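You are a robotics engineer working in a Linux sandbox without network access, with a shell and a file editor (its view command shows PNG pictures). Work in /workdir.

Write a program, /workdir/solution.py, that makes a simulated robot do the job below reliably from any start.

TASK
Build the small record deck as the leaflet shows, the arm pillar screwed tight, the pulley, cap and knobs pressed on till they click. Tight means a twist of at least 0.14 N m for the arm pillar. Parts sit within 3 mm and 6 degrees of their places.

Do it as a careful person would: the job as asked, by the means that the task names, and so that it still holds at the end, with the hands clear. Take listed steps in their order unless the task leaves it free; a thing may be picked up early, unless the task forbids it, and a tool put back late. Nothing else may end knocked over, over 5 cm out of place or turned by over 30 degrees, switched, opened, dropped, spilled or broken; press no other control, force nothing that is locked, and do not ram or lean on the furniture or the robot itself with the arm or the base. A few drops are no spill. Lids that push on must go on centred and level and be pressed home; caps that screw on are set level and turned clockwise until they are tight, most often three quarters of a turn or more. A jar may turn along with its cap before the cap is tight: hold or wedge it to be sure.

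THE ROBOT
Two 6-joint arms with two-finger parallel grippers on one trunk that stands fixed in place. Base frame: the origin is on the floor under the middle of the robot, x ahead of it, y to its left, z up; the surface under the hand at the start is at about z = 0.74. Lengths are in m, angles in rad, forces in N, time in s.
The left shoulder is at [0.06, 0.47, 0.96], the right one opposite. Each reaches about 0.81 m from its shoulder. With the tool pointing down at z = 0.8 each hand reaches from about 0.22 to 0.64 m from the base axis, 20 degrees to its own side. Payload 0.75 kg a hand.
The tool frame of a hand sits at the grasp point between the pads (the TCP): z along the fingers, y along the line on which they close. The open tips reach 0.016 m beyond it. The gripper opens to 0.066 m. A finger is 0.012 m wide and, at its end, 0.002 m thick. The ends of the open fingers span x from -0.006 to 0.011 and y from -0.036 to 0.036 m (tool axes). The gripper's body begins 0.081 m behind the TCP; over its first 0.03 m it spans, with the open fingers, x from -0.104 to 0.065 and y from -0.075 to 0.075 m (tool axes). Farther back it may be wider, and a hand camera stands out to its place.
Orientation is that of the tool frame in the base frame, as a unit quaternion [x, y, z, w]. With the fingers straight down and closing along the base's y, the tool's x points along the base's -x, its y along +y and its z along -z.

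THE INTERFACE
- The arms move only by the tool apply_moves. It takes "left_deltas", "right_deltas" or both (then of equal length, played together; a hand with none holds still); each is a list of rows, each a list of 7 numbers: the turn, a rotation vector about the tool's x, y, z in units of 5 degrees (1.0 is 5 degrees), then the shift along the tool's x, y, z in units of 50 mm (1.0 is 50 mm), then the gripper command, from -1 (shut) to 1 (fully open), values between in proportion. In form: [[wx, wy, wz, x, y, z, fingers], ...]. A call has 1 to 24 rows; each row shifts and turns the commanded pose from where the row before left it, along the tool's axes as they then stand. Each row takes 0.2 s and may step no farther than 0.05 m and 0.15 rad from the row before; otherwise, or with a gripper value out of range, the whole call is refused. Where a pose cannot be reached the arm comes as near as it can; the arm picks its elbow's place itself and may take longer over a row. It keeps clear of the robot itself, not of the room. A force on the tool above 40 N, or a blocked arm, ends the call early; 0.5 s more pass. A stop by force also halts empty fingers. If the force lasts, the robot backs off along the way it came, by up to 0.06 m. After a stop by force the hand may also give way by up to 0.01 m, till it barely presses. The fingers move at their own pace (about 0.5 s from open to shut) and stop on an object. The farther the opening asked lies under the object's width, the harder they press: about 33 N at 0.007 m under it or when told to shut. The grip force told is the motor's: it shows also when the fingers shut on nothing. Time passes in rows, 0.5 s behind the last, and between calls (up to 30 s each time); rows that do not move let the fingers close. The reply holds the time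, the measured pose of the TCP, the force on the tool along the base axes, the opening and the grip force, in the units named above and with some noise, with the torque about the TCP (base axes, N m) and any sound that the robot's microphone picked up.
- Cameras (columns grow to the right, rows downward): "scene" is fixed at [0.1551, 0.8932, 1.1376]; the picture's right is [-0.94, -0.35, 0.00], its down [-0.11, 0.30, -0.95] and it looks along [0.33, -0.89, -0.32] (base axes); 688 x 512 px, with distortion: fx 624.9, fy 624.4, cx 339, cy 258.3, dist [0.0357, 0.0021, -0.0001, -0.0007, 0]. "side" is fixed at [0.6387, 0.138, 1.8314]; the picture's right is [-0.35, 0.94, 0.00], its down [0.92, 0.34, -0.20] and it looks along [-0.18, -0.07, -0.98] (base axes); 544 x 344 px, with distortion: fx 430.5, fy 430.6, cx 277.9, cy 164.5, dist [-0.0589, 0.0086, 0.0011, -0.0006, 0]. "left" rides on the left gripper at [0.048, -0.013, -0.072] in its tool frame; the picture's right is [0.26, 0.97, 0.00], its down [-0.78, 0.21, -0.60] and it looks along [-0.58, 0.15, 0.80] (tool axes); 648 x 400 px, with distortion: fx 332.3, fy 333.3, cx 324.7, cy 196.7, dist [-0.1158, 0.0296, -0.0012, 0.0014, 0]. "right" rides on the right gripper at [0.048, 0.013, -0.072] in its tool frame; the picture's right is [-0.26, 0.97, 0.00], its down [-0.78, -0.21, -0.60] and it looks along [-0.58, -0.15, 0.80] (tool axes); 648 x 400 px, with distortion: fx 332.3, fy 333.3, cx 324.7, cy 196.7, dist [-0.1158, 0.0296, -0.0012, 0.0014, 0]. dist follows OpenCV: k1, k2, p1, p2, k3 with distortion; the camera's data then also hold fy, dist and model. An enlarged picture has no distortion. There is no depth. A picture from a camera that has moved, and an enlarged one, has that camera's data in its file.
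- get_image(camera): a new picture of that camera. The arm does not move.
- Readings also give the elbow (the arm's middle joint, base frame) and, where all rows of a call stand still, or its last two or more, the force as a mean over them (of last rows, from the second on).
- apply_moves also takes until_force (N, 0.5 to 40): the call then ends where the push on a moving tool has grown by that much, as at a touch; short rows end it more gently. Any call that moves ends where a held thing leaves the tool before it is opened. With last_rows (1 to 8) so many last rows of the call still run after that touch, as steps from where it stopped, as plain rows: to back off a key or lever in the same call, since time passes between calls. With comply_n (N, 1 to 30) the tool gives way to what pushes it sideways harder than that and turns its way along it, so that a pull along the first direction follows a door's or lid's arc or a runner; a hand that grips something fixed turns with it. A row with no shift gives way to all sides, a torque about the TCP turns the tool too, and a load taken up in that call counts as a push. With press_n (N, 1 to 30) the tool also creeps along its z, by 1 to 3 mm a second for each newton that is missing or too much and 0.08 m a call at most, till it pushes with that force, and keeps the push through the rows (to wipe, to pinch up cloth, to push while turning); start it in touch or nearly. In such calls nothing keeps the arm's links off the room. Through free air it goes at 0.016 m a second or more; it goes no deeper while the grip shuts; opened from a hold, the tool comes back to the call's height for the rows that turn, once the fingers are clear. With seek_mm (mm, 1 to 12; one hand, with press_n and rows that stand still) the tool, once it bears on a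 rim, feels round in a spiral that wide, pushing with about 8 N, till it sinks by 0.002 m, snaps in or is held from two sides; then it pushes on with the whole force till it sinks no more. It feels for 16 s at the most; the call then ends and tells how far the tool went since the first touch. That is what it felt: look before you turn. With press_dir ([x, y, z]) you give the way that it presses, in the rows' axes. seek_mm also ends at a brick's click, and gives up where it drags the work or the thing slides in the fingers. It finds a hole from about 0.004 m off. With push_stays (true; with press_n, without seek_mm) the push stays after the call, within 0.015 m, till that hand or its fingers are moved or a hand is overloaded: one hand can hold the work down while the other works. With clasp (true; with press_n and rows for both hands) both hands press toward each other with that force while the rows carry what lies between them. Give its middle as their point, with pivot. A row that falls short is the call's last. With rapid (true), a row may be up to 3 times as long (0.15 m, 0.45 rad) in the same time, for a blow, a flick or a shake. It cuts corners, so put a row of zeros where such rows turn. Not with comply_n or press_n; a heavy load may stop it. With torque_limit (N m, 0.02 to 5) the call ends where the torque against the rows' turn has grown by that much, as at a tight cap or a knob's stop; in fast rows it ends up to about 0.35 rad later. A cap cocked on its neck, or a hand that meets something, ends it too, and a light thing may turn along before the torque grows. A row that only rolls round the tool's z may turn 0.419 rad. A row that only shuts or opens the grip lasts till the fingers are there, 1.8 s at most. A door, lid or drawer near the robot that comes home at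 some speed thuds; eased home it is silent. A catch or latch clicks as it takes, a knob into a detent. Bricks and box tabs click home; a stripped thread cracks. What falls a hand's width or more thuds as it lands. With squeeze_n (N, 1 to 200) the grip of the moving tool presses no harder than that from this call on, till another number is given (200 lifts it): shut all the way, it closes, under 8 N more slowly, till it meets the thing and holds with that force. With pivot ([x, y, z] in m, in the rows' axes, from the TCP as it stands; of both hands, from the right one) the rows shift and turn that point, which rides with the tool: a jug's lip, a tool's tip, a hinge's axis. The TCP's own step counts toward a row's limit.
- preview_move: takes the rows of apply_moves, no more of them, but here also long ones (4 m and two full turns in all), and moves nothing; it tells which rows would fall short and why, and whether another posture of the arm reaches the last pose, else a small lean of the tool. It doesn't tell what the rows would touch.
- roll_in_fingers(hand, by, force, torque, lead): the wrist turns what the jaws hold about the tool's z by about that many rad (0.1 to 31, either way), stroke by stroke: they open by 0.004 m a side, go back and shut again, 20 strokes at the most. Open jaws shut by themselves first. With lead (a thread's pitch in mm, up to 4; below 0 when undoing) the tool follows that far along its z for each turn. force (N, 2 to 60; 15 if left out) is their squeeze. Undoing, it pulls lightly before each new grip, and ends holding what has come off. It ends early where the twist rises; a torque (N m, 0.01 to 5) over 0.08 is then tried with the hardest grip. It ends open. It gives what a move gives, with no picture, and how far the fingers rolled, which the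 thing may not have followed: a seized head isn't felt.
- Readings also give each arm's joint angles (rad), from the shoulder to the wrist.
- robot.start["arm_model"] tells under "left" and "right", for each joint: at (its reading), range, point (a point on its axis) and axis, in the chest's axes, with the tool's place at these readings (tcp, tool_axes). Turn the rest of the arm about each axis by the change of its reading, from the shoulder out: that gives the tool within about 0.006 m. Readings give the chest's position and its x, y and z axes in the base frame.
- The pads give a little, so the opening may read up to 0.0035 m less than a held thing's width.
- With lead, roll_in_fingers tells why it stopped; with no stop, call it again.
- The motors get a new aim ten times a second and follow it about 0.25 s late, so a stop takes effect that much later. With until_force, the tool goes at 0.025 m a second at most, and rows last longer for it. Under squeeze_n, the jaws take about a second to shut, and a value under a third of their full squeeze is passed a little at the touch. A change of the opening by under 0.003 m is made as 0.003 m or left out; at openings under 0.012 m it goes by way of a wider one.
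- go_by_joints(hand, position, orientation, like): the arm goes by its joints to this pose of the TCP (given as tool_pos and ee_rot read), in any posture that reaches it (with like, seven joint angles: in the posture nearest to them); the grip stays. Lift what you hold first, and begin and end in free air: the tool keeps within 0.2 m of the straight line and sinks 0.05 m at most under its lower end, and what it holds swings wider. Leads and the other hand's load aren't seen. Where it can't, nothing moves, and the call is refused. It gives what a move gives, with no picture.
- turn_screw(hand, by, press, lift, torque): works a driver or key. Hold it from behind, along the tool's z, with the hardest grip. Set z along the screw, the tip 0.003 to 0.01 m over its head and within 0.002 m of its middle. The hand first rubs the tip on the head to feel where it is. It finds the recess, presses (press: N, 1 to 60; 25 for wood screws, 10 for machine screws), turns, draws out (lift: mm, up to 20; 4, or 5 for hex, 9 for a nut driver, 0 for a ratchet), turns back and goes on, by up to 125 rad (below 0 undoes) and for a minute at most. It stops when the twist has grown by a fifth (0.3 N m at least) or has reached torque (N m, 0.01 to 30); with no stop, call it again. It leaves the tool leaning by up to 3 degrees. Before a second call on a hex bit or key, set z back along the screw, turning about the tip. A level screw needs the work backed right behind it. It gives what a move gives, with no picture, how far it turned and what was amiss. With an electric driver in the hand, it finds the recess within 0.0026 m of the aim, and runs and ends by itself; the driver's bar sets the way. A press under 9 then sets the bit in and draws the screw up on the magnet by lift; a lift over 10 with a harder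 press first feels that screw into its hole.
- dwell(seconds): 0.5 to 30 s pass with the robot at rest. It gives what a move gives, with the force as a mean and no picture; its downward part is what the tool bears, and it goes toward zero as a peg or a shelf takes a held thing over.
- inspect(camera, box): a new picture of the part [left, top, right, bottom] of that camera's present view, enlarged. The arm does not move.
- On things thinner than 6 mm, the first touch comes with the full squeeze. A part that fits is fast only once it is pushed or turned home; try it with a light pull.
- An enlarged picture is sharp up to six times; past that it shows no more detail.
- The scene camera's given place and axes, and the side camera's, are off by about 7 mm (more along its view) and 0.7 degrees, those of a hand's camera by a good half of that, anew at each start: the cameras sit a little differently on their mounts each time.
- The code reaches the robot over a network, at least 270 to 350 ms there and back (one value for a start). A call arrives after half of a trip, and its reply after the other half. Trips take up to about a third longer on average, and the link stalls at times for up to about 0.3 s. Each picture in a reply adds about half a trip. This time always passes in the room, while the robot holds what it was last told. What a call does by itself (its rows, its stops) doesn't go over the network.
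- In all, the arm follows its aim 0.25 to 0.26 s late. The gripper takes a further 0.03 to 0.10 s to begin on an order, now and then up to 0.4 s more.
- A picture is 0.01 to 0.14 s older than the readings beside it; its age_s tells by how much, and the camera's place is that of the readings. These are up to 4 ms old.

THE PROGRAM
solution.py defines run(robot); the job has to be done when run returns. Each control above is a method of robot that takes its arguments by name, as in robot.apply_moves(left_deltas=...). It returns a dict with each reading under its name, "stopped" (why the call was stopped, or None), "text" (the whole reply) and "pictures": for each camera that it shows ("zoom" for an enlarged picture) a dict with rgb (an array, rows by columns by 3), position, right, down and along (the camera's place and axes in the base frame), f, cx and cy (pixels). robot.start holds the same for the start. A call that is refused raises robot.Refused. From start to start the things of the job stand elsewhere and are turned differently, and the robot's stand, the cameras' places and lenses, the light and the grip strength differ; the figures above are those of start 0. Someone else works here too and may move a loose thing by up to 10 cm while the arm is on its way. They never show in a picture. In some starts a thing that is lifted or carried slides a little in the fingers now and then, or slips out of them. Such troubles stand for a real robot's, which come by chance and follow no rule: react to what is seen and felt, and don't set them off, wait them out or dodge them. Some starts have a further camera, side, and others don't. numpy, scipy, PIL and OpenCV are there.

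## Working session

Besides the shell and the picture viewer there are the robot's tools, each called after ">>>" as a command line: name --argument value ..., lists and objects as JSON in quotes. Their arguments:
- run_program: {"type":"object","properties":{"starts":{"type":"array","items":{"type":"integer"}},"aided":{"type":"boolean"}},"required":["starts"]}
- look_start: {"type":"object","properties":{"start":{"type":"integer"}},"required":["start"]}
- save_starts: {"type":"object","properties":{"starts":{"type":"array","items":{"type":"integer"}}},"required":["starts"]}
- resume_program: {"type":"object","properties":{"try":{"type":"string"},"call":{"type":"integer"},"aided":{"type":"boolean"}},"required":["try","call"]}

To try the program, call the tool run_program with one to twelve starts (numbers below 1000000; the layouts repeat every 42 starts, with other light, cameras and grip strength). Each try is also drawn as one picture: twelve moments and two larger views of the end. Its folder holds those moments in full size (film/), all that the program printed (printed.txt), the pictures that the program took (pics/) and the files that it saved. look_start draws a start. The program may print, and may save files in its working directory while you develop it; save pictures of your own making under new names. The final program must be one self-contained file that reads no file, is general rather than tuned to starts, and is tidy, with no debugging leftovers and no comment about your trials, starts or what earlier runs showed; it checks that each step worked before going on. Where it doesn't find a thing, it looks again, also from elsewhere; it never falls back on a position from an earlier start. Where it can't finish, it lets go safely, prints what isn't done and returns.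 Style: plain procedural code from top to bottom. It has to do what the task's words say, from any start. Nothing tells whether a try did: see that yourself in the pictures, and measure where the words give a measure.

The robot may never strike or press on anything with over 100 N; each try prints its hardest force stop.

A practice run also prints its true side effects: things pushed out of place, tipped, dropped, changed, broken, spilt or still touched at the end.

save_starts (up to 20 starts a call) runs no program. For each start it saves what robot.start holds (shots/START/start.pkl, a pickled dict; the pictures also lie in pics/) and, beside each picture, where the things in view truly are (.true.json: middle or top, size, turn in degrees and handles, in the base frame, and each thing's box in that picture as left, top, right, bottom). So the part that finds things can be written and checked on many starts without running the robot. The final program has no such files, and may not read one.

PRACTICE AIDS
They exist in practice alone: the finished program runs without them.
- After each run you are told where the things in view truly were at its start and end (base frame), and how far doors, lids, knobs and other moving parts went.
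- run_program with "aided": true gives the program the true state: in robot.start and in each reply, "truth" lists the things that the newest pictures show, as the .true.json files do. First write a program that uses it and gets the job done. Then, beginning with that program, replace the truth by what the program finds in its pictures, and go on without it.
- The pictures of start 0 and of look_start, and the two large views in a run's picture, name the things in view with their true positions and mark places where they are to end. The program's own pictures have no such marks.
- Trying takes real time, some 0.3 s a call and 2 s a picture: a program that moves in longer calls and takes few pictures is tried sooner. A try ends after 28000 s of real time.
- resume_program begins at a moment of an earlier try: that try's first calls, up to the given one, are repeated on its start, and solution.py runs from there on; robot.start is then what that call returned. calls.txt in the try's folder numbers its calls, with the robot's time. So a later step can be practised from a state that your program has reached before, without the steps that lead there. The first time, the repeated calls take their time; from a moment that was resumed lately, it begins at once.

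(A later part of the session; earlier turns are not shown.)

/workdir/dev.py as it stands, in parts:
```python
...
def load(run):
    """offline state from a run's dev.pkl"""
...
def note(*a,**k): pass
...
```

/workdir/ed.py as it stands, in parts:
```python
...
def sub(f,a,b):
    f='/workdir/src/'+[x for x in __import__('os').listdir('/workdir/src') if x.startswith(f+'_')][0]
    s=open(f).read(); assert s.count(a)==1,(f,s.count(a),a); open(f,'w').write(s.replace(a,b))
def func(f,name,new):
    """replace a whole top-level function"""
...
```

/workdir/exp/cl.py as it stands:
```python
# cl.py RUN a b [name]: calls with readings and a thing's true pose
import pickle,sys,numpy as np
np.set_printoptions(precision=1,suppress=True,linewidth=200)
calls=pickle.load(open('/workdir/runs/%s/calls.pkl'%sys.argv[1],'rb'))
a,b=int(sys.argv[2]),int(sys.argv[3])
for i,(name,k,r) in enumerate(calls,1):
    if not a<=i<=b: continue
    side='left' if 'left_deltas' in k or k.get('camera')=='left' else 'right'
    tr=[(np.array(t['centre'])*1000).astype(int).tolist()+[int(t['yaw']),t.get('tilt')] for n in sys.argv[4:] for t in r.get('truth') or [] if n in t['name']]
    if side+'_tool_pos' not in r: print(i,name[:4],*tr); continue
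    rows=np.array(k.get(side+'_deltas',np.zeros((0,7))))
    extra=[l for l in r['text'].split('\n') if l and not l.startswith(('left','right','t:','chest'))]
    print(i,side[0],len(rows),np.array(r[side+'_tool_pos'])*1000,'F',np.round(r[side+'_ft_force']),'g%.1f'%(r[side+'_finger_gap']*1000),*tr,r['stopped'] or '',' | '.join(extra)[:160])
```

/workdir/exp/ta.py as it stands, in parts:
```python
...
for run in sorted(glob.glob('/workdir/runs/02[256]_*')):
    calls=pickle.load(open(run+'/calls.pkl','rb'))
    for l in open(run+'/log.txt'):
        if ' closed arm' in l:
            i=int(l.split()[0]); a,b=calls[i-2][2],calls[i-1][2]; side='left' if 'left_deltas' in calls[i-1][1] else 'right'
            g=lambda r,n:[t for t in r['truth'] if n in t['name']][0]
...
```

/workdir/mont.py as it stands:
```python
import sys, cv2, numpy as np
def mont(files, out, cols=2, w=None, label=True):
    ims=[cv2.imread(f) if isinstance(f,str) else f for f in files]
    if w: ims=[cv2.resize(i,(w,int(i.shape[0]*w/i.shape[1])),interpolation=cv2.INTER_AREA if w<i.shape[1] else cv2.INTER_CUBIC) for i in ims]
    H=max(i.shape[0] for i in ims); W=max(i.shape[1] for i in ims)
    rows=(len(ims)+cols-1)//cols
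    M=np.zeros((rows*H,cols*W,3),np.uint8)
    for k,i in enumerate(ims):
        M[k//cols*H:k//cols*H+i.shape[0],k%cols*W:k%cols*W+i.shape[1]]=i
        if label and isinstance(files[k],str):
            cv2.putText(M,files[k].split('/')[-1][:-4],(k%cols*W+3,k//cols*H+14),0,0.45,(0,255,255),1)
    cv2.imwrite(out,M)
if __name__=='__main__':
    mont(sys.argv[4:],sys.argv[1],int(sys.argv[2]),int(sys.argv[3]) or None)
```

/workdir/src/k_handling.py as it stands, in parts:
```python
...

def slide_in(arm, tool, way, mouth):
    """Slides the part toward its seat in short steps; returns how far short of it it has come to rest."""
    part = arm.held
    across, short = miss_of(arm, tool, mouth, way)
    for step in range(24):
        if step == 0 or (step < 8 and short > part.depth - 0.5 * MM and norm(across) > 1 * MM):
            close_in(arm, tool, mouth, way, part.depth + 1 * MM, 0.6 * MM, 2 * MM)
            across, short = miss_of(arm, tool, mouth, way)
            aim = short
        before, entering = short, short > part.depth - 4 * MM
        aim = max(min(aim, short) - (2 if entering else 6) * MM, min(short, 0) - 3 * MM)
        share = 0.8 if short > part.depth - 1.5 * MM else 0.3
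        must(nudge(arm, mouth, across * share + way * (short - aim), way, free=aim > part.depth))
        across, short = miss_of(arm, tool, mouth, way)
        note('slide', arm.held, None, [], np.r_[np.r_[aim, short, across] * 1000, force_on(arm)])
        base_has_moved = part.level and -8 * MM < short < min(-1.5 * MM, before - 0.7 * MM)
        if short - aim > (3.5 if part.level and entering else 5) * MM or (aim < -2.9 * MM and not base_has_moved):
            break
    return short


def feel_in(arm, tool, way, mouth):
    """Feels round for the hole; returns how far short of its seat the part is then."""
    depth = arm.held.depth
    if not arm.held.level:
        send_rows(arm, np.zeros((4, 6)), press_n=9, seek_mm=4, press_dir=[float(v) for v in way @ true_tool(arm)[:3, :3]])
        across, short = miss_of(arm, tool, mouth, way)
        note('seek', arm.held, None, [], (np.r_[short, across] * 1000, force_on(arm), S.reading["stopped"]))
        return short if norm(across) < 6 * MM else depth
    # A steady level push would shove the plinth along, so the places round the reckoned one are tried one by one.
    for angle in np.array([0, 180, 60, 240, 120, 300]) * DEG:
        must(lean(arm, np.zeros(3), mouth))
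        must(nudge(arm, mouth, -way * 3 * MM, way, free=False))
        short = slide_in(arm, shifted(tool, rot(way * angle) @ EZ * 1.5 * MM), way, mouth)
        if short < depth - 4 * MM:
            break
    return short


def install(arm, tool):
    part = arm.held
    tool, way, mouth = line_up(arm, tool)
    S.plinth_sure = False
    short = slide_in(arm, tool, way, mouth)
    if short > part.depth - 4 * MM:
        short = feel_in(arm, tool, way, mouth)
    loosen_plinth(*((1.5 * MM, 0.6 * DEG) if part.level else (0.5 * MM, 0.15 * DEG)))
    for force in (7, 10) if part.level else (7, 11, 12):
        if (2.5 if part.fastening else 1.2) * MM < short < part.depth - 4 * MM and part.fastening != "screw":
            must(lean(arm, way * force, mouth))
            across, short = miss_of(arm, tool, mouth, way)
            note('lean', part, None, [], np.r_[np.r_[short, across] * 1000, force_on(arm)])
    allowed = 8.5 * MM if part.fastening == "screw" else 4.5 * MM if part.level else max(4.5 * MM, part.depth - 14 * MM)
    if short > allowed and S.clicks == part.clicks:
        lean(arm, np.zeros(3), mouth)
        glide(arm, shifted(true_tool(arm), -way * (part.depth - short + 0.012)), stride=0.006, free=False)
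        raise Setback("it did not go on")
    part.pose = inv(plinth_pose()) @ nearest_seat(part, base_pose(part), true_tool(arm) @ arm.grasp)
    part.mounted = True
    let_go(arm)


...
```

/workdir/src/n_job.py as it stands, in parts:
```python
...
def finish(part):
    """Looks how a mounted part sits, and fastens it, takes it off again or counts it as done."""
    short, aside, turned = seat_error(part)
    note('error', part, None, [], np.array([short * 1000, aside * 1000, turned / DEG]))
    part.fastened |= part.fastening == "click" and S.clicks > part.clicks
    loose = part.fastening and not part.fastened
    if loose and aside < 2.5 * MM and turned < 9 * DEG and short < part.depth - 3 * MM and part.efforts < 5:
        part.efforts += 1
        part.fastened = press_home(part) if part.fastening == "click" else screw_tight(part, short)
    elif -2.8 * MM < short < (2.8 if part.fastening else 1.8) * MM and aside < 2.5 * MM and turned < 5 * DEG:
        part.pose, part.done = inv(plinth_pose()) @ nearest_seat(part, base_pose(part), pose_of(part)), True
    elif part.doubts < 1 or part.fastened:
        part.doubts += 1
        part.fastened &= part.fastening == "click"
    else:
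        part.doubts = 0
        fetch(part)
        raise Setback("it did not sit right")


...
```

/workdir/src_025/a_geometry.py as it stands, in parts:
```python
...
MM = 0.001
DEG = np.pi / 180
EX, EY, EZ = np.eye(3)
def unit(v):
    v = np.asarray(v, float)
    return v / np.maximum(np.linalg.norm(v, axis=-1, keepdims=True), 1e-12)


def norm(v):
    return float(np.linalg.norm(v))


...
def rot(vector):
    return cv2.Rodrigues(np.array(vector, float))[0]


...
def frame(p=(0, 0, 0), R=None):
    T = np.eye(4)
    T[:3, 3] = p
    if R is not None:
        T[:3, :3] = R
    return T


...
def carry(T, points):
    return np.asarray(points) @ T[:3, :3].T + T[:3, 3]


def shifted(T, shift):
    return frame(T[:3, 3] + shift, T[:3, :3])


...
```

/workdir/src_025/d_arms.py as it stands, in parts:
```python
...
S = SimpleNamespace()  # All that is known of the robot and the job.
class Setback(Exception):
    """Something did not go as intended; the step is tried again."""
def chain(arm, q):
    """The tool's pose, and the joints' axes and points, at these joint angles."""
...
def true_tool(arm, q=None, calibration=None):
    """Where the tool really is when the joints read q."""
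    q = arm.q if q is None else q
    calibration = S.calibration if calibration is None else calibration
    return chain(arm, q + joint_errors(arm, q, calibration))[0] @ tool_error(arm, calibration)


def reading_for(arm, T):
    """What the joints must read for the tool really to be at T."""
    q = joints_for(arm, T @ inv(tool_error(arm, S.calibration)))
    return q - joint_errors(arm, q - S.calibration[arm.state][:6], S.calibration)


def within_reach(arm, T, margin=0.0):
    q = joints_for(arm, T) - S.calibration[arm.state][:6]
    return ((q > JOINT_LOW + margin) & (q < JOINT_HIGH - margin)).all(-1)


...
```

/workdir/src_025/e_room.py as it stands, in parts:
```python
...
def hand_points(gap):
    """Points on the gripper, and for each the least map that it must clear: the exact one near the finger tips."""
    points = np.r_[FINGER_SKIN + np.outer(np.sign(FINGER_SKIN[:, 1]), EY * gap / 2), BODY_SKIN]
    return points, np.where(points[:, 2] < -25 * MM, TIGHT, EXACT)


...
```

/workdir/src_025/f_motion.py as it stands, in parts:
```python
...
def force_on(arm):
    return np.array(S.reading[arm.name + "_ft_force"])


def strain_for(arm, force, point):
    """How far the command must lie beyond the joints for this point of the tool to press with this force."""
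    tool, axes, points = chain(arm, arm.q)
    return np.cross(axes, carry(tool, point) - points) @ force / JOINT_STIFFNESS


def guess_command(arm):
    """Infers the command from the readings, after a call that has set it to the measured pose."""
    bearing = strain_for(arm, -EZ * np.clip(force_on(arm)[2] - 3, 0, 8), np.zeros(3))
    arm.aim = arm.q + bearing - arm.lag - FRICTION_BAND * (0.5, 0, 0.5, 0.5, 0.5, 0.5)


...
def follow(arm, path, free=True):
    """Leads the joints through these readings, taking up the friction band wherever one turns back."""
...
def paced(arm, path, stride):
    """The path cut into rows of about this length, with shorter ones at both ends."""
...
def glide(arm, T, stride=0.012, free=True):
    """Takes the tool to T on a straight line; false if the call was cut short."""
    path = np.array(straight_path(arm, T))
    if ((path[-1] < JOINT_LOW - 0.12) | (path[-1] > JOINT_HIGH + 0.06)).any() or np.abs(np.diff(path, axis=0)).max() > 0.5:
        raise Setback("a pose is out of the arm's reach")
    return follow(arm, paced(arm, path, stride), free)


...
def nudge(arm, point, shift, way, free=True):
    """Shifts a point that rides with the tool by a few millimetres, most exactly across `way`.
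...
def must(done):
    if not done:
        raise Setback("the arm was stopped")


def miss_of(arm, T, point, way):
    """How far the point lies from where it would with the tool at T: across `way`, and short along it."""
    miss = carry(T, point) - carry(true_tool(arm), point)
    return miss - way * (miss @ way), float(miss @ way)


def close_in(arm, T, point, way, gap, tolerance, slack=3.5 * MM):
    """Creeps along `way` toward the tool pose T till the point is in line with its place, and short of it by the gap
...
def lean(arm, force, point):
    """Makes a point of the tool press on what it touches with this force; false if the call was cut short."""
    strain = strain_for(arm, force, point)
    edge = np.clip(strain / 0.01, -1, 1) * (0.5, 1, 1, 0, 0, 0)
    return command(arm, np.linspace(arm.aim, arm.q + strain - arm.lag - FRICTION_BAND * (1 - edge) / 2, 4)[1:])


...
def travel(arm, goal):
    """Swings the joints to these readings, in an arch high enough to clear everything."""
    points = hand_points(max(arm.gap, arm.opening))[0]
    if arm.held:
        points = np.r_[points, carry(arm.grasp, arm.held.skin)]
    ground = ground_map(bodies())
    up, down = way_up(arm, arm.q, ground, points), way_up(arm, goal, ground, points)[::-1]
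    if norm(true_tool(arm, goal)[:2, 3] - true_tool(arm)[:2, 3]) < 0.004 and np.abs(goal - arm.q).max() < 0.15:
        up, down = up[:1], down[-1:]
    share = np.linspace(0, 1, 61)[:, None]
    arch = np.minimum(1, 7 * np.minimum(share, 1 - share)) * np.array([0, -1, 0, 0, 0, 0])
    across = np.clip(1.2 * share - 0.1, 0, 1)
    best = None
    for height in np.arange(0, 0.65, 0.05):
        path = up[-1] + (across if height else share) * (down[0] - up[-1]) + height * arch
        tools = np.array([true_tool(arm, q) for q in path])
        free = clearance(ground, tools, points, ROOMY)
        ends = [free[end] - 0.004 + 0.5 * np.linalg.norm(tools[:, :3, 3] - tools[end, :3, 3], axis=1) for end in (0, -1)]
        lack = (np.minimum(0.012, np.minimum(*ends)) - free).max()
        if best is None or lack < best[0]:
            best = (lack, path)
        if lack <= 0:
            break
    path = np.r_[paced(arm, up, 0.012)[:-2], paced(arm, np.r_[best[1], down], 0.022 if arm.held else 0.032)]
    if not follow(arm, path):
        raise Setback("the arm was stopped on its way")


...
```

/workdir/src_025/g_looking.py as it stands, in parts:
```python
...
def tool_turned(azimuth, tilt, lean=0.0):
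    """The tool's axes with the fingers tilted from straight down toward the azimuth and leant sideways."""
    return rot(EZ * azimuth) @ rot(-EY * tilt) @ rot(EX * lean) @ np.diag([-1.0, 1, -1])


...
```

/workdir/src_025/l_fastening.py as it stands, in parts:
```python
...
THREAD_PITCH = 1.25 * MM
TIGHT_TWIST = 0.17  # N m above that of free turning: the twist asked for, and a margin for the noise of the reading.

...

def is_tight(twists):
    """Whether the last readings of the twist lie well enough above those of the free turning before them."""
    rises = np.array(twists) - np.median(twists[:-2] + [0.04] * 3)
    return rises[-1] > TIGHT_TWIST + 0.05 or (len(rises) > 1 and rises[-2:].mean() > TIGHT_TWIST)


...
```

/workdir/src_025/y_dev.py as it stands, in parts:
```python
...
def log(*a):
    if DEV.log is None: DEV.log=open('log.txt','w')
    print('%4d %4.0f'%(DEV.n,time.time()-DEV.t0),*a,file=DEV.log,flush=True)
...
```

```bash
cd /workdir && sed -n '537,580p' runs/026_start13/log.txt | sed -E 's/ +/ /g; s/np.float64//g' | cut -c1-150; python3 exp/cl.py 026_start13 866 886 tone pillar | cut -c1-170
```

```text
 840 2597 CHECKPOINT 6arm 840
 844 2604 #527 examine arm merit 0.48 edge 0.58 n 540 at [ 529.74 -228.26 770.07] axis [-0. -0. 1.] 
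 844 2605 #528 plan arm ('right', 32, (0.64), (1.21))
 846 2610 #529 measure arm merit 0.51 edge 0.61 n 168 moved [-0.78 -0.42 0.38 -0.11 0.58 0.01] 
 847 2611 #530 close plinth [1.91 0.08 1.08 3.46]
 848 2613 #531 close plinth [ 0.03 0.12 -0.01 2.98]
 849 2613 #532 close plinth [-0.16 1.07 -0.32 0.71]
 850 2616 #533 closed arm [20.8 -0.61 -0.95 0.4 ]
 853 2623 #534 measure arm merit 0.60 edge 0.69 n 178 moved [-1.23 0.21 0.25 0.05 0.77 0.05] 
 853 2623 #535 measure arm merit 0.61 edge 0.69 n 177 moved [-1.28 0.18 0.38 -0.02 0.94 0.09] 
 857 2641 #536 measure arm merit 0.64 edge 0.74 n 179 moved [-0.21 -1.37 0.23 -0.95 0.01 -0.03] 
 857 2641 #537 measure arm merit 0.63 edge 0.74 n 177 moved [-0.12 -1.47 0.43 -1.25 -0.25 0. ] 
 858 2642 #538 plinth plinth merit 0.00 edge 0.70 n 91 moved [-0.27 -0.11 0.01 -0. 0.01 0.06] 
 860 2646 #539 plinth plinth merit 0.00 edge 0.67 n 104 moved [-0.05 0.08 -0.01 0.01 -0. 0. ] 
 860 2646 #540 measure arm merit 0.63 edge 0.73 n 191 moved [ 0.06 0.02 -0.04 -0.17 -0.04 -0.08] 
 860 2646 #541 measure arm merit 0.62 edge 0.73 n 188 moved [ 0.11 -0.05 0.06 -0.4 -0.22 -0.04] 
 860 2646 #542 close plinth [ 0.39 -2.17 -0. 4.89]
 861 2648 #543 close plinth [ 1.72 -0.61 -0. 1.01]
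 862 2650 #544 close plinth [ 1.29 0.7 0. -1.42]
 863 2651 #545 close plinth [-0.03 0.32 0. 2.63]
 864 2652 #546 close plinth [0.11 0.64 0. 0.53]
 865 2653 #547 close plinth [ 0.8 0.02 -0. 0.93]
 866 2655 #548 close plinth [ 0.47 -0.44 -0. -0.5 ]
 867 2658 #549 close plinth [-0.33 0.85 0. -0.13]
 869 2661 #550 slide arm [28.53 31.03 -0.87 -1.15 -0. 0.6 0.4 -1.2 ]
 869 2661 #551 close plinth [-0.87 -1.15 -0. 5.03]
 870 2662 #552 close plinth [-0.5 -0.08 -0. 3.29]
 871 2663 #553 close plinth [-0.5 0.07 0. 3.29]
 872 2664 #554 close plinth [-0.58 0.08 0. 2.5 ]
 873 2666 #555 close plinth [ 0.83 1.99 0. -4.88]
 874 2669 #556 close plinth [0.5 1.64 0. 0.44]
 875 2671 #557 close plinth [ 0.71 0.8 0. -1.03]
 876 2672 #558 close plinth [ 1.23 0.09 -0. -0.52]
 878 2675 #559 slide arm [25. 25.78 -0.09 -0.55 -0. 11.7 5.9 3. ]
 879 2679 #560 slide arm [23. 25.6 -0.41 -1.04 -0. 10.4 6.1 3.7 ]
 879 2679 #561 close plinth [-0.41 -1.04 -0. -0.4 ]
 880 2682 #562 close plinth [-0.23 -0.91 -0. 2.66]
 881 2683 #563 close plinth [-0.27 0.02 0. 0.74]
 882 2685 #564 slide arm [24.74 23.71 0.1 0.68 0. 10.2 6. 3.3 ]
 883 2688 #565 slide arm [21.71 23.75 -0.02 0.43 0. 9.5 4.2 5.1 ]
 884 2692 #566 slide arm [19.71 23.3 -0.44 -0.18 -0. 7.7 3.7 5.9 ]
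 885 2696 #567 slide arm [ 17.71 23.32 -0.56 -0.61 -0. -12.8 -9.4 3. ]
 886 2737 ! apply_moves stopped in row 4 (right hand): it sank and bears again, or is held from two sides; the commanded pose is now the measured one 
 886 2737 #568 seek arm (array([18.76, -2.12, -6.24, -0. ]), array([-8.1, -4.4, -2.7]), 'stopped in row 4 (right hand): it sank and bears again, or is
866 r 2 [584.3 -32.7 858.5] F [13.  8. -0.] g20.8 [585, -58, 842, 3, 1] [583, -23, 811, -56, 0]  stops so far: 1, the hardest at 44 N
867 r 2 [585.1 -34.  858.9] F [ 1.  1. -3.] g20.8 [586, -59, 842, 3, 1] [583, -23, 811, -56, 0]  stops so far: 1, the hardest at 44 N
868 r 2 [585.2 -32.  863.5] F [-7. -5. -3.] g20.8 [586, -57, 847, 3, 2] [583, -23, 811, -56, 0]  stops so far: 1, the hardest at 44 N
869 r 2 [585.5 -32.1 864. ] F [ 1.  0. -1.] g20.8 [587, -57, 847, 3, 2] [583, -23, 811, -56, 0]  stops so far: 1, the hardest at 44 N
870 r 2 [585.2 -33.1 862.3] F [11.  8. -0.] g20.8 [586, -58, 845, 3, 1] [583, -23, 811, -56, 0]  stops so far: 1, the hardest at 44 N
871 r 2 [585.2 -33.3 862.3] F [11.  8.  0.] g20.8 [586, -58, 845, 3, 1] [583, -23, 811, -56, 0]  stops so far: 1, the hardest at 44 N
872 r 2 [585.3 -33.3 861.5] F [11.  7.  0.] g20.8 [586, -58, 845, 3, 1] [583, -23, 811, -56, 0]  stops so far: 1, the hardest at 44 N
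873 r 2 [584.1 -35.2 854.2] F [14. 10. -1.] g20.8 [585, -60, 837, 3, 1] [583, -23, 811, -56, 0]  stops so far: 1, the hardest at 44 N
874 r 2 [584.3 -34.8 859.5] F [-5. -4. -3.] g20.8 [585, -60, 843, 3, 1] [583, -23, 811, -56, 0]  stops so far: 1, the hardest at 44 N
875 r 2 [584.1 -34.  858. ] F [10.  7. -0.] g20.8 [585, -59, 841, 2, 1] [583, -23, 811, -56, 0]  stops so far: 1, the hardest at 44 N
876 r 2 [583.6 -33.3 858.5] F [-6. -3. -2.] g20.8 [584, -58, 842, 2, 1] [583, -23, 811, -56, 0]  stops so far: 1, the hardest at 44 N
877 r 2 [583.8 -32.8 860. ] F [-7. -4. -2.] g20.8 [585, -58, 843, 3, 1] [583, -23, 811, -56, 0]  stops so far: 1, the hardest at 44 N
878 r 2 [584.8 -32.8 858.7] F [12.  6.  3.] g20.8 [586, -58, 842, 2, 2] [583, -23, 811, -56, 0]  stops so far: 1, the hardest at 44 N
879 r 2 [585.1 -32.4 858.5] F [10.  6.  4.] g20.5 [585, -57, 843, 1, 1] [583, -23, 811, -56, 0]  stops so far: 1, the hardest at 44 N
880 r 2 [584.9 -32.5 861.6] F [-9. -6. -2.] g20.5 [585, -57, 846, 1, 1] [583, -23, 811, -56, 0]  stops so far: 1, the hardest at 44 N
881 r 2 [585.  -33.4 859.7] F [9. 6. 0.] g20.5 [585, -58, 844, 2, 1] [583, -23, 811, -56, 0]  stops so far: 1, the hardest at 44 N
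882 r 2 [584.7 -34.1 856.7] F [10.  6.  3.] g20.5 [585, -59, 841, 1, 1] [583, -23, 811, -56, 0]  stops so far: 1, the hardest at 44 N
883 r 2 [584.8 -33.9 856.7] F [10.  4.  5.] g20.5 [585, -59, 842, 1, 1] [583, -23, 811, -56, 0]  stops so far: 1, the hardest at 44 N
884 r 2 [585.2 -33.4 856.2] F [8. 4. 6.] g20.5 [584, -59, 844, -1, 5] [584, -23, 811, -56, 0]  stops so far: 1, the hardest at 44 N
885 r 2 [585.3 -33.  856.2] F [-13.  -9.   3.] g20.5 [584, -58, 844, -1, 5] [584, -23, 811, -56, 0]  stops so far: 1, the hardest at 44 N
886 r 4 [586.7 -27.8 851.4] F [-8. -4. -3.] g20.5 [582, -51, 857, -9, 31] [584, -23, 811, -56, 0] stopped in row 4 (right hand): it sank and bears again, or is held from 
```

```bash
cd /workdir && cat exp/sl.py; cat dev.py | head -60; sed -n 1,60p src/c_vision.py
```

```text
# sl.py RUN...: each insertion: number of close steps, then height over the mouth/across error/force for the first slide steps
import sys,re,numpy as np
DEPTH=dict(pulley=9.5,idler=13,spindle=22,platter=26,rest=13,pillar=13.8,arm=25,cap=9,headshell=13,counterweight=23.5,weight=10,knob=10)
for run in sys.argv[1:]:
    closes=0; out=[]; res=[]
    for l in open('/workdir/runs/%s/log.txt'%run):
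        m=re.match(r'\s*(\d+)\s+\d+ #\d+ (\w+) (\w+)\s+(.*)',l)
        if not m: continue
        if m[2]=='close': closes+=1
        elif m[2]=='slide':
            v=np.array(m[4].strip('[]\n ').split(),float)
            if not out: out=['%s(%d)'%(m[3][:4],closes)]
            if len(out)<4 and (len(out)<2 or prev>-2): out.append('%.1f/%.1f'%(v[1]-DEPTH[m[3]],np.linalg.norm(v[2:5])))
            prev=v[1]-DEPTH[m[3]]
        else:
            if m[2]=='seek': out.append('SEEK')
            if out: res.append(' '.join(out))
            out=[]; closes=0
    print(run[4:],'; '.join(res))
import os, glob, pickle, json, sys, time
ROOT=os.path.dirname(os.path.abspath(__file__)) if '__file__' in globals() and 'dev.py' in __file__ else '/workdir'
def source(): return ''.join(open(f).read() for f in sorted(glob.glob('/workdir/src/[a-w]_*.py')))
exec(compile(source(),'lib','exec'))
np.set_printoptions(precision=3,suppress=True,linewidth=200)
from mont import mont
def draw(view,items,scale=1,crop=None):
    img=np.ascontiguousarray(view.rgb[:,:,::-1]); 
    if scale!=1: img=cv2.resize(img,None,fx=scale,fy=scale,interpolation=cv2.INTER_CUBIC)
    allp=[]
    for k,(shape,T) in enumerate(items):
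        e,px,n,d=visible_edges(shape,T,view,3/scale)
        px=(px+0.5)*scale-0.5; allp.append(px)
        for p in px: cv2.circle(img,(int(p[0]*16),int(p[1]*16)),8,[(0,255,0),(255,0,255),(0,255,255),(255,255,0)][k%4],-1,cv2.LINE_AA,4)
    if crop and len(allp[0]):
        lo=np.maximum(allp[0].min(0)-crop,0).astype(int); hi=(allp[0].max(0)+crop).astype(int); img=img[lo[1]:hi[1],lo[0]:hi[0]]
    return img
def fitsz(img,w,h):
    s=min(w/img.shape[1],h/img.shape[0]); return cv2.resize(img,None,fx=s,fy=s,interpolation=cv2.INTER_AREA if s<1 else cv2.INTER_CUBIC)
NAMES={'deck plinth':'plinth','idler wheel':'idler','platter spindle':'spindle','deck platter':'platter','record weight':'weight','arm rest':'rest','tone arm':'arm','counterweight':'counterweight','headshell':'headshell','motor pulley':'pulley','arm pillar':'pillar','pivot cap':'cap','deck knob':'knob'}
def true_pose(t):
    n=NAMES[t['name']]; R=rot(EZ*t['yaw']*DEG); c=np.array(t['centre'])
    if n=='plinth': return frame([c[0],c[1],0.75+PLINTH_TOP],R)
    if n=='counterweight': R=R@rot(EX*np.pi/2)
    s=SHAPES[n].corners; return frame(c-R@(s.min(0)+s.max(0))/2,R)
class FakeRobot: pass
def load(run):
    """offline state from a run's dev.pkl"""
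    import glob
    d=pickle.load(open(f'/workdir/runs/{run}/dev.pkl','rb'))
    S.board,S.parts,S.arms,S.clicks=None,[],[],0
    for n,name in enumerate(('left','right')):
        S.arms.append(SimpleNamespace(name=name,shoulder=SHOULDERS[name],held=None,grasp=None,opening=FULL_GAP,gap=0.066,state=slice(n*len(ARM_SPREADS),(n+1)*len(ARM_SPREADS)),mount=d['mounts'][name][0],given_mount=d['mounts'][name][1]))
    views=[]
    for p in d['views']:
        p=dict(p); rgb=cv2.imdecode(p.pop('png'),1); arm=S.arms[p.pop('arm')=='right']
        v=SimpleNamespace(**p,rgb=rgb,levels=[rgb],cache={},arm=arm)
        v.carried=[(fingers(v.gap),np.eye(4))]; place_view(v,v.tool); views.append(v)
    S.calibration,S.doubt=d['cal'],d['doubt']; S.prior=(S.calibration.copy(),S.doubt); S.sightings=[]
    return d,views
U6=np.r_[[1000]*3,[57.3]*3]
SURVEYS=(2,3,5,6,7,9,10,11,13,14,15,16)
def survey_run(st,run='012'):
    d,views=load(f'{run}_start{st}'); S.board=d['board']
    th={}
    for f in glob.glob(f'/workdir/shots/{st%42}/pics/*.true.json'):
        for t in json.load(open(f))['things']: th[(t['name'],tuple(t['centre']))]=t
    th=list(th.values()); B=[t for t in th if 'board' in t['name']][0]; P=[t for t in th if t['name']=='deck plinth'][0]
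    off=np.r_[(plinth_pose()[:3,3]-P['centre'])[:2],S.board[2,3]-0.75]
    S.random=np.random.default_rng(0)
    truth=[dict(t,name=NAMES[t['name']],centre=np.array(t['centre'])+off,T=shifted(true_pose(t),off)) for t in th if t['name'] in NAMES and t['name']!='deck plinth']
    return views,truth,(S.board[:3,3]-off-B['centre'])[:2]*1000,off*1000
def note(*a,**k): pass
def noted(run,k,i=0):
    d=pickle.load(open(f'/workdir/runs/{run}/n/{k:03d}.pkl','rb')); p=dict(d['views'][i]); rgb=cv2.imdecode(p.pop('png'),1)
    p['arm']=SimpleNamespace(green=d['green'],name=p['arm']); return SimpleNamespace(**p,rgb=rgb,levels=[rgb],cache={}),d['pose']
def rectify(view,T,origin,u,v,su,sv,px=10,gamma=0.6):
    a,b=np.meshgrid(np.arange(su[0],su[1],1/px),np.arange(sv[1],sv[0],-1/px))
    P=(np.array(origin)+a[...,None]*u+b[...,None]*v)*MM; pix=project(view,carry(T,P.reshape(-1,3)))[0].reshape(a.shape+(2,))
    im=cv2.remap(view.rgb[:,:,::-1].copy(),pix.astype(np.float32),None,cv2.INTER_CUBIC); im=((im/255.)**gamma*255).astype(np.uint8)

# ---------------------------------------------------------------- pictures and edge fitting

def make_view(picture, pose=None):
    """A picture with its lens and its camera's pose (x right, y down, z along the view)."""
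    if pose is None:
        pose = given_camera(picture)
    return SimpleNamespace(
        pose=pose, f=picture["f"], fy=picture.get("fy", picture["f"]), cx=picture["cx"], cy=picture["cy"],
        dist=np.array(picture.get("dist", np.zeros(5)), float), rgb=picture["rgb"], blockers=[],
        levels=[np.ascontiguousarray(picture["rgb"], np.uint8)], cache={})


def given_camera(picture):
    u, _, vt = np.linalg.svd(np.c_[picture["right"], picture["down"], picture["along"]])
    return frame(picture["position"], u @ vt)


def project(view, points):
    """Pixels and depths of points."""
    local = (np.atleast_2d(points) - view.pose[:3, 3]) @ view.pose[:3, :3]
    depth = np.maximum(local[:, 2], 1e-4)
    x, y = local[:, 0] / depth, local[:, 1] / depth
    k1, k2, p1, p2, _ = view.dist
    r2 = x * x + y * y
    bend = 1 + k1 * np.minimum(r2, 2.5) + k2 * np.minimum(r2, 2.5) ** 2
    u = view.f * (x * bend + 2 * p1 * x * y + p2 * (r2 + 2 * x * x)) + view.cx
    v = view.fy * (y * bend + p1 * (r2 + 2 * y * y) + 2 * p2 * x * y) + view.cy
    return np.c_[u, v], depth


def rays(view, pixels):
    lens = np.array([[view.f, 0, view.cx], [0, view.fy, view.cy], [0, 0, 1]])
    flat = cv2.undistortPoints(np.array(pixels, float).reshape(-1, 1, 2), lens, view.dist).reshape(-1, 2)
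    return unit(np.c_[flat, np.ones(len(flat))] @ view.pose[:3, :3].T)


def on_level(view, pixels, height):
    """Where the pixels' rays meet a level plane."""
    ray, eye = rays(view, pixels), view.pose[:3, 3]
    return eye + ray * ((height - eye[2]) / np.minimum(ray[:, 2], -1e-3))[:, None]


def in_picture(view, pixels, margin=2):
    rows, columns = view.rgb.shape[:2]
    return (pixels >= margin).all(1) & (pixels[:, 0] < columns - 1 - margin) & (pixels[:, 1] < rows - 1 - margin)


def level(view, n):
    while len(view.levels) <= n:
        view.levels.append(cv2.pyrDown(view.levels[-1]))
    return view.levels[n]


def sample(image, pixels):
    flat = np.ascontiguousarray(pixels.reshape(len(pixels), -1, 2), np.float32)
    values = cv2.remap(image, flat, None, cv2.INTER_LINEAR, borderMode=cv2.BORDER_REPLICATE)
    return values.reshape(pixels.shape[:-1] + image.shape[2:]).astype(np.float32)
```

```bash
cd /workdir && cat > exp/sb.py <<'E'
# sb.py RUN...: per vertical insertion: tilt, across at the mouth and when deep, along the camera's ray / sideways
import sys,re,pickle,numpy as np,os
from scipy.spatial.transform import Rotation as Ro
DEPTH=dict(pulley=9.5,idler=13,spindle=22,platter=26,rest=13,pillar=13.8,arm=25,cap=9,headshell=13,counterweight=23.5,weight=10,knob=10)
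rows=[]
for run in sys.argv[1:]:
    if not os.path.exists(run+'/calls.pkl'): continue
    calls=pickle.load(open(run+'/calls.pkl','rb')); cur=[]; seek=None
    def flush():
        if not cur or cur[0][1] in('headshell','counterweight'): return
        n,name,_=cur[0]; c=calls[n-1]; side='left' if 'left_deltas' in c[1] else 'right'
        R=Ro.from_quat(c[2][side+'_ee_rot']).as_matrix(); ray=R@np.array([-0.045,0.013 if side=='left' else -0.013,0.082]); h=ray[:2]/np.linalg.norm(ray[:2]); s=np.array([-h[1],h[0]])
        D=DEPTH[name]; ent=[v for _,_,v in cur if v[1]<D-0.3][:1] or [cur[-1][2]]
        last=cur[-1][2]; f=lambda a:(a@h,a@s)
        rows.append((name,run[5:].replace('start',''),side[0],np.degrees(np.arccos(-R[2,2])),*f(ent[0][2:4]),D-last[1],*f(last[2:4]),*( (D-seek[0],*f(seek[1:3])) if seek is not None else ())))
    for l in open(run+'/log.txt'):
        m=re.match(r'\s*(\d+)\s+\d+ #\d+ (\w+) (\w+)\s+(.*)',l)
        if not m: continue
        if m[2]=='slide': cur.append((int(m[1]),m[3],np.array(m[4].strip('[]\n ').split(),float)))
        elif m[2]=='seek': seek=np.array(re.search(r'\[([^\]]*)\]',m[4])[1].split(','),float)
        elif m[2]!='close': flush(); cur=[]; seek=None
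import collections
by=collections.defaultdict(list)
for r in rows: by[r[0]].append(r)
for name,rs in by.items():
    a=np.array([r[4:9] for r in rs if len(r)==9])
    print('%-8s n %d ok: entry %5.1f %5.1f (sd %.1f %.1f) deep %5.1f %5.1f (sd %.1f %.1f)'%(name,len(rs),*a[:,:2].mean(0),*a[:,:2].std(0),*a[:,3:].mean(0),*a[:,3:].std(0)))
    for r in rs:
        if len(r)>9: print('    ',r[1],r[2],'tilt %2.0f entry %4.1f %4.1f | stall %4.1f: %4.1f %4.1f | seek %4.1f: %4.1f %4.1f'%r[3:])
E
python3 exp/sb.py runs/022_* runs/025_* runs/026_*
```

```text
pulley   n 17 ok: entry  -0.0   0.0 (sd 0.5 0.5) deep  -1.4   0.2 (sd 1.3 0.5)
     022_0 l tilt 35 entry  0.2 -0.1 | stall  2.9: -2.8  0.8 | seek  5.3: -2.5  0.6
     025_1 r tilt  7 entry -0.5 -0.3 | stall  2.4: -2.8 -0.9 | seek 10.2: -0.4 -0.0
     025_10 r tilt 66 entry  0.2 -0.7 | stall  0.7: -0.7 -0.8 | seek 11.5:  2.6  0.3
     025_11 r tilt 54 entry -0.6  0.1 | stall  1.9: -0.9  0.1 | seek  9.7: -0.8 -0.2
     025_12 r tilt 15 entry  0.2 -0.5 | stall  2.6: -2.4 -0.6 | seek 11.7: -2.0 -0.5
idler    n 17 ok: entry   0.2  -0.2 (sd 0.5 0.3) deep  -0.5  -0.0 (sd 0.6 0.4)
     022_0 l tilt 47 entry -1.1 -0.3 | stall  1.6: -2.1 -1.3 | seek  8.7: -1.8 -1.0
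     022_8 r tilt 25 entry -0.3  0.5 | stall  1.9: -0.7 -0.0 | seek 13.1: -0.4 -0.3
     025_1 l tilt 17 entry  0.5 -0.7 | stall  2.6: -1.3  0.1 | seek 10.3: -0.5  0.2
     025_11 r tilt 38 entry  0.6  0.5 | stall  1.0: -1.2  0.2 | seek 13.3: -1.4  0.0
     025_7 l tilt 10 entry -0.6 -0.2 | stall  2.0: -1.3 -0.1 | seek 13.0:  0.3 -0.2
     026_7 l tilt  9 entry -0.5  0.2 | stall  1.5: -0.7  0.0 | seek 13.3:  0.6 -0.0
spindle  n 19 ok: entry   0.1  -0.1 (sd 0.4 0.4) deep  -0.7  -0.1 (sd 0.9 0.5)
     022_17 l tilt 10 entry -1.2 -0.2 | stall  0.9: -2.3 -0.3 | seek  8.2: -4.5  0.5
     025_10 l tilt 19 entry -1.1  0.2 | stall  1.0: -2.0  0.2 | seek 22.6: -2.2  0.6
     025_9 l tilt 23 entry -1.1 -0.1 | stall  0.8: -2.0  0.0 | seek  9.4: -3.0  0.6
platter  n 17 ok: entry   0.6  -0.0 (sd 0.5 0.6) deep  -0.2   0.2 (sd 1.1 0.6)
rest     n 17 ok: entry  -0.4  -0.1 (sd 0.5 0.6) deep  -0.6  -0.4 (sd 0.6 0.3)
     022_17 r tilt 63 entry -0.5  0.1 | stall  0.7: -0.7 -0.1 | seek 13.7: -0.6 -0.4
     026_13 r tilt 32 entry -1.7  2.3 | stall -0.3: -1.7  2.3 | seek  8.1:  0.2 -0.4
     026_7 r tilt 35 entry -0.0 -0.2 | stall  1.2: -1.3 -0.5 | seek 13.7: -1.7 -0.2
pillar   n 16 ok: entry   0.2   0.3 (sd 0.4 0.3) deep  -0.5   0.1 (sd 1.4 0.7)
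     022_17 r tilt 32 entry  0.0 -1.4 | stall  3.1: -2.1 -1.9 | seek  9.1: -0.8 -0.2
     022_8 r tilt 53 entry  0.2  0.5 | stall  3.8:  0.6  1.5 | seek  9.4:  1.5  0.3
     025_5 r tilt 66 entry -0.9  1.5 | stall  3.6: -1.4  0.8 | seek  9.2: -0.4 -0.2
     026_13 r tilt 35 entry  0.2 -0.6 | stall  1.8: -5.6 -1.7 | seek  9.1:  0.5  0.1
     026_7 l tilt 48 entry -0.5  0.2 | stall  3.5: -1.1 -0.7 | seek  9.6: -0.7 -1.1
arm      n 18 ok: entry   0.4   0.1 (sd 0.5 0.4) deep  -0.2  -0.1 (sd 0.5 0.6)
     022_0 r tilt  8 entry -3.3  0.2 | stall  0.1: -3.3  0.2 | seek  4.5: -3.9 -1.6
     025_5 r tilt  4 entry -0.1 -0.1 | stall  1.9: -1.4 -0.6 | seek  6.3: -2.5 -0.9
     026_13 r tilt 35 entry  0.5 -0.5 | stall  1.7: -0.1  0.8 | seek  6.2: -3.4  5.6
     026_13 r tilt 46 entry -0.9  0.7 | stall -4.4: -0.9  0.7 | seek  2.2: -11.4  3.4
     026_7 r tilt 55 entry  0.7  0.3 | stall  2.6: -0.3  0.3 | seek 25.6: -0.2  0.5
cap      n 15 ok: entry   0.2   0.0 (sd 0.3 0.4) deep  -0.5   0.1 (sd 0.5 0.3)
     025_12 r tilt 35 entry -0.3  0.1 | stall  3.2: -2.3 -0.5 | seek 10.1: -0.5 -0.5
     026_12 r tilt 35 entry -0.5  1.2 | stall  3.5: -2.8 -1.1 | seek  7.4: -5.2 -1.4
     026_7 r tilt 43 entry -0.3  1.3 | stall  3.1: -2.6 -0.1 | seek  8.4: -1.0 -0.4
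weight   n 13 ok: entry   0.2   0.0 (sd 0.6 0.4) deep  -0.8  -0.3 (sd 1.2 0.3)
     025_11 r tilt 35 entry -0.8  0.0 | stall  2.7: -3.7  0.0 | seek 10.4: -4.0 -0.4
knob     n 27 ok: entry   0.1  -0.2 (sd 0.6 0.6) deep  -0.5  -0.3 (sd 0.5 0.5)
     022_0 l tilt 23 entry -0.4  0.7 | stall  3.6: -3.5  0.5 | seek  6.0: -3.1  0.4
     022_0 r tilt 19 entry -1.0 -0.1 | stall  2.3: -3.0 -0.7 | seek  7.8: -1.5 -0.4
     022_17 l tilt 33 entry -0.3 -0.3 | stall  3.4: -3.2  0.2 | seek  6.0: -2.1 -0.0
     022_2 r tilt 48 entry -0.7 -0.5 | stall  1.9: -1.3 -1.4 | seek 10.1:  0.3 -0.6
     022_4 r tilt 31 entry -0.3 -0.2 | stall  3.5: -3.1 -0.5 | seek  7.5: -2.0 -0.5
     025_6 r tilt 26 entry  0.3 -0.1 | stall  3.3: -2.7 -0.9 | seek  5.0: -2.5 -0.5
     025_6 r tilt 46 entry -0.3 -0.1 | stall  0.7: -1.0 -0.5 | seek  8.4: -0.1 -1.1
     026_3 r tilt 25 entry -1.0  0.6 | stall  3.5: -2.2 -0.3 | seek  6.8: -2.3 -0.3
     026_7 r tilt 64 entry  0.2  0.3 | stall  2.3: -0.3 -0.3 | seek  9.2:  0.0  0.3
```

```bash
cd /workdir && cp -r src src_026 && cat ed.py && python3 - <<'E'
from ed import *
sub('f','''def guess_command(arm):''','''def side_pull(arm, point, way):
    """A blocked point that is commanded along `way` swerves, since the joints give unevenly. This sideways shift of
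    the command, for each length by which the point is held back, keeps it pressing straight."""
    tool, axes, points = chain(arm, arm.q)
    shift = strain_for(arm, way, point) @ np.cross(axes, carry(tool, point) - points)
    return shift / (shift @ way) - way


def guess_command(arm):''')
func('k','slide_in','''def slide_in(arm, tool, way, mouth):
    """Slides the part toward its seat in short steps; returns how far short of it it has come to rest."""
    part, pull = arm.held, side_pull(arm, mouth, way)
    across, short = miss_of(arm, tool, mouth, way)
    for step in range(24):
        if step == 0 or (step < 8 and short > part.depth - 0.5 * MM and norm(across) > 1 * MM):
            close_in(arm, tool, mouth, way, part.depth + 1 * MM, 0.6 * MM, 2 * MM)
            across, short = miss_of(arm, tool, mouth, way)
            aim = short
        before, entering, held_back = short, short > part.depth - 4 * MM, (short - aim - 0.5 * MM) * (short < part.depth + 0.5 * MM)
        aim = max(min(aim, short) - (2 if entering else 6) * MM, min(short, 0) - 3 * MM)
        share = 0.8 if short > part.depth - 1.5 * MM else 0.4
        must(nudge(arm, mouth, across * share + way * (short - aim) + pull * max(held_back, min(short, 0) - aim, 0), way,
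                   free=aim > part.depth))
        across, short = miss_of(arm, tool, mouth, way)
        note('slide', arm.held, None, [], np.r_[np.r_[aim, short, across] * 1000, force_on(arm)])
        base_has_moved = part.level and -8 * MM < short < min(-1.5 * MM, before - 0.7 * MM)
        if short - aim > (3.5 if part.level and entering else 5) * MM or (aim < -2.9 * MM and not base_has_moved):
            break
    return short
''')
func('k','feel_in','''def feel_in(arm, tool, way, mouth):
    """Tries the reckoned place and then those round it till the part goes on; returns how far short of its seat it is.
    It comes from the side toward which a touch makes it swerve least."""
    depth, pull = arm.held.depth, side_pull(arm, mouth, way)
    first = (EZ if arm.held.level else unit(pull)) * (1.4 + 0.7 * arm.mishaps) * MM
    for offset in [0.7 * MM * pull] + [rot(way * angle * DEG) @ first for angle in (0, 180, 60, 240, 120, 300)]:
        short = slide_in(arm, shifted(tool, offset), way, mouth)
        if short < depth - 4 * MM:
            break
        note('retry', arm.held, None, [], np.r_[offset, short] * 1000)
        must(lean(arm, np.zeros(3), mouth))
        must(glide(arm, shifted(true_tool(arm), -way * (max(depth - short, 0) + 3 * MM)), stride=0.006, free=False))
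    return short
''')
sub('k','''    short = slide_in(arm, tool, way, mouth)
    if short > part.depth - 4 * MM:
        short = feel_in(arm, tool, way, mouth)
''','''    short = feel_in(arm, tool, way, mouth)
''')
func('l','is_tight','''def is_tight(twists):
    """Whether the twist lies well enough above that of the free turning: clearly, or after it had begun to rise."""
    rises = np.array(twists) - np.median(twists[:-2] + [0.04] * 3)
    return rises[-1] > TIGHT_TWIST + (0.03 if max(rises[-3:-1], default=0) > 0.1 else 0.07)
''')
sub('l','''TIGHT_TWIST = 0.17  # N m above that of free turning: the twist asked for, and a margin for the noise of the reading.''','''TIGHT_TWIST = 0.14  # N m''')
sub('n','''(2.8 if part.fastening else 1.8) * MM and aside''','''{"click": 2.8, "screw": 1.4, None: 1.8}[part.fastening] * MM and aside''')
sub('f','''    points = hand_points(max(arm.gap, arm.opening))[0]
    if arm.held:
        points = np.r_[points, carry(arm.grasp, arm.held.skin)]
''','''    gaps = np.linspace(arm.gap, arm.opening, 1 if arm.held else int(abs(arm.opening - arm.gap) / (8 * MM)) + 2)
    points = np.unique(np.vstack([hand_points(gap)[0] for gap in gaps]), axis=0)
    if arm.held:
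        points = np.r_[points, carry(arm.grasp, arm.held.skin)]
''')
sub('f','''    path = np.r_[paced(arm, up, 0.012)[:-2], paced(arm, np.r_[best[1], down], 0.022 if arm.held else 0.032)]
    if not follow(arm, path):
        raise Setback("the arm was stopped on its way")
''','''    rise, rest = paced(arm, up, 0.012)[:-2], paced(arm, np.r_[best[1], down], 0.022 if arm.held else 0.032)
    if len(rise) and len(gaps) > 2:  # The fingers stay as they are till they are clear.
        opening, arm.opening = arm.opening, arm.gap
        risen, arm.opening, rise = follow(arm, rise, free=False), opening, rise[:0]
        must(risen)
    must(follow(arm, np.r_[rise, rest]))
''')
E
cat > /tmp/t.py <<'E'
from dev import *
d,views=load('026_start13'); arm=S.arms[1]
for r in (0.35,0.45,0.55,0.65,0.7):
  for tilt in (0,0.5,0.9):
    T=frame(arm.shoulder*(1,1,0)+(r,0,0.82),tool_turned(0,tilt))
    if within_reach(arm,T):
        arm.q=reading_for(arm,T); print(r,tilt,side_pull(arm,np.array([0.003,0,0.015]),-EZ),side_pull(arm,np.array([0.003,0,0.015]),EX))
E
./py /tmp/t.py
```

```text
import re
def sub(f,a,b):
    f='/workdir/src/'+[x for x in __import__('os').listdir('/workdir/src') if x.startswith(f+'_')][0]
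    s=open(f).read(); assert s.count(a)==1,(f,s.count(a),a); open(f,'w').write(s.replace(a,b))
def func(f,name,new):
    """replace a whole top-level function"""
    f='/workdir/src/'+[x for x in __import__('os').listdir('/workdir/src') if x.startswith(f+'_')][0]
    s=open(f).read(); m=re.search(r'^def %s\(.*?(?=\n\n\n|\Z)'%name,s,re.S|re.M); assert m,name
    end=m.end()
    if not new: end=min(len(s),end+3)
    out=s[:m.start()]+new.strip('\n')+s[end:]
    open(f,'w').write(out.rstrip('\n')+'\n')
0.35 0 [-0.918 -0.003  0.   ] [ 0.    -0.017  0.473]
0.45 0 [-0.659 -0.008  0.   ] [ 0.    -0.012  0.616]
0.55 0 [-0.47  -0.011  0.   ] [ 0.    -0.007  0.821]
0.55 0.5 [-0.589  0.012  0.   ] [ 0.    -0.011  1.046]
0.65 0.5 [-0.437  0.004  0.   ] [0.    0.    1.373]
```

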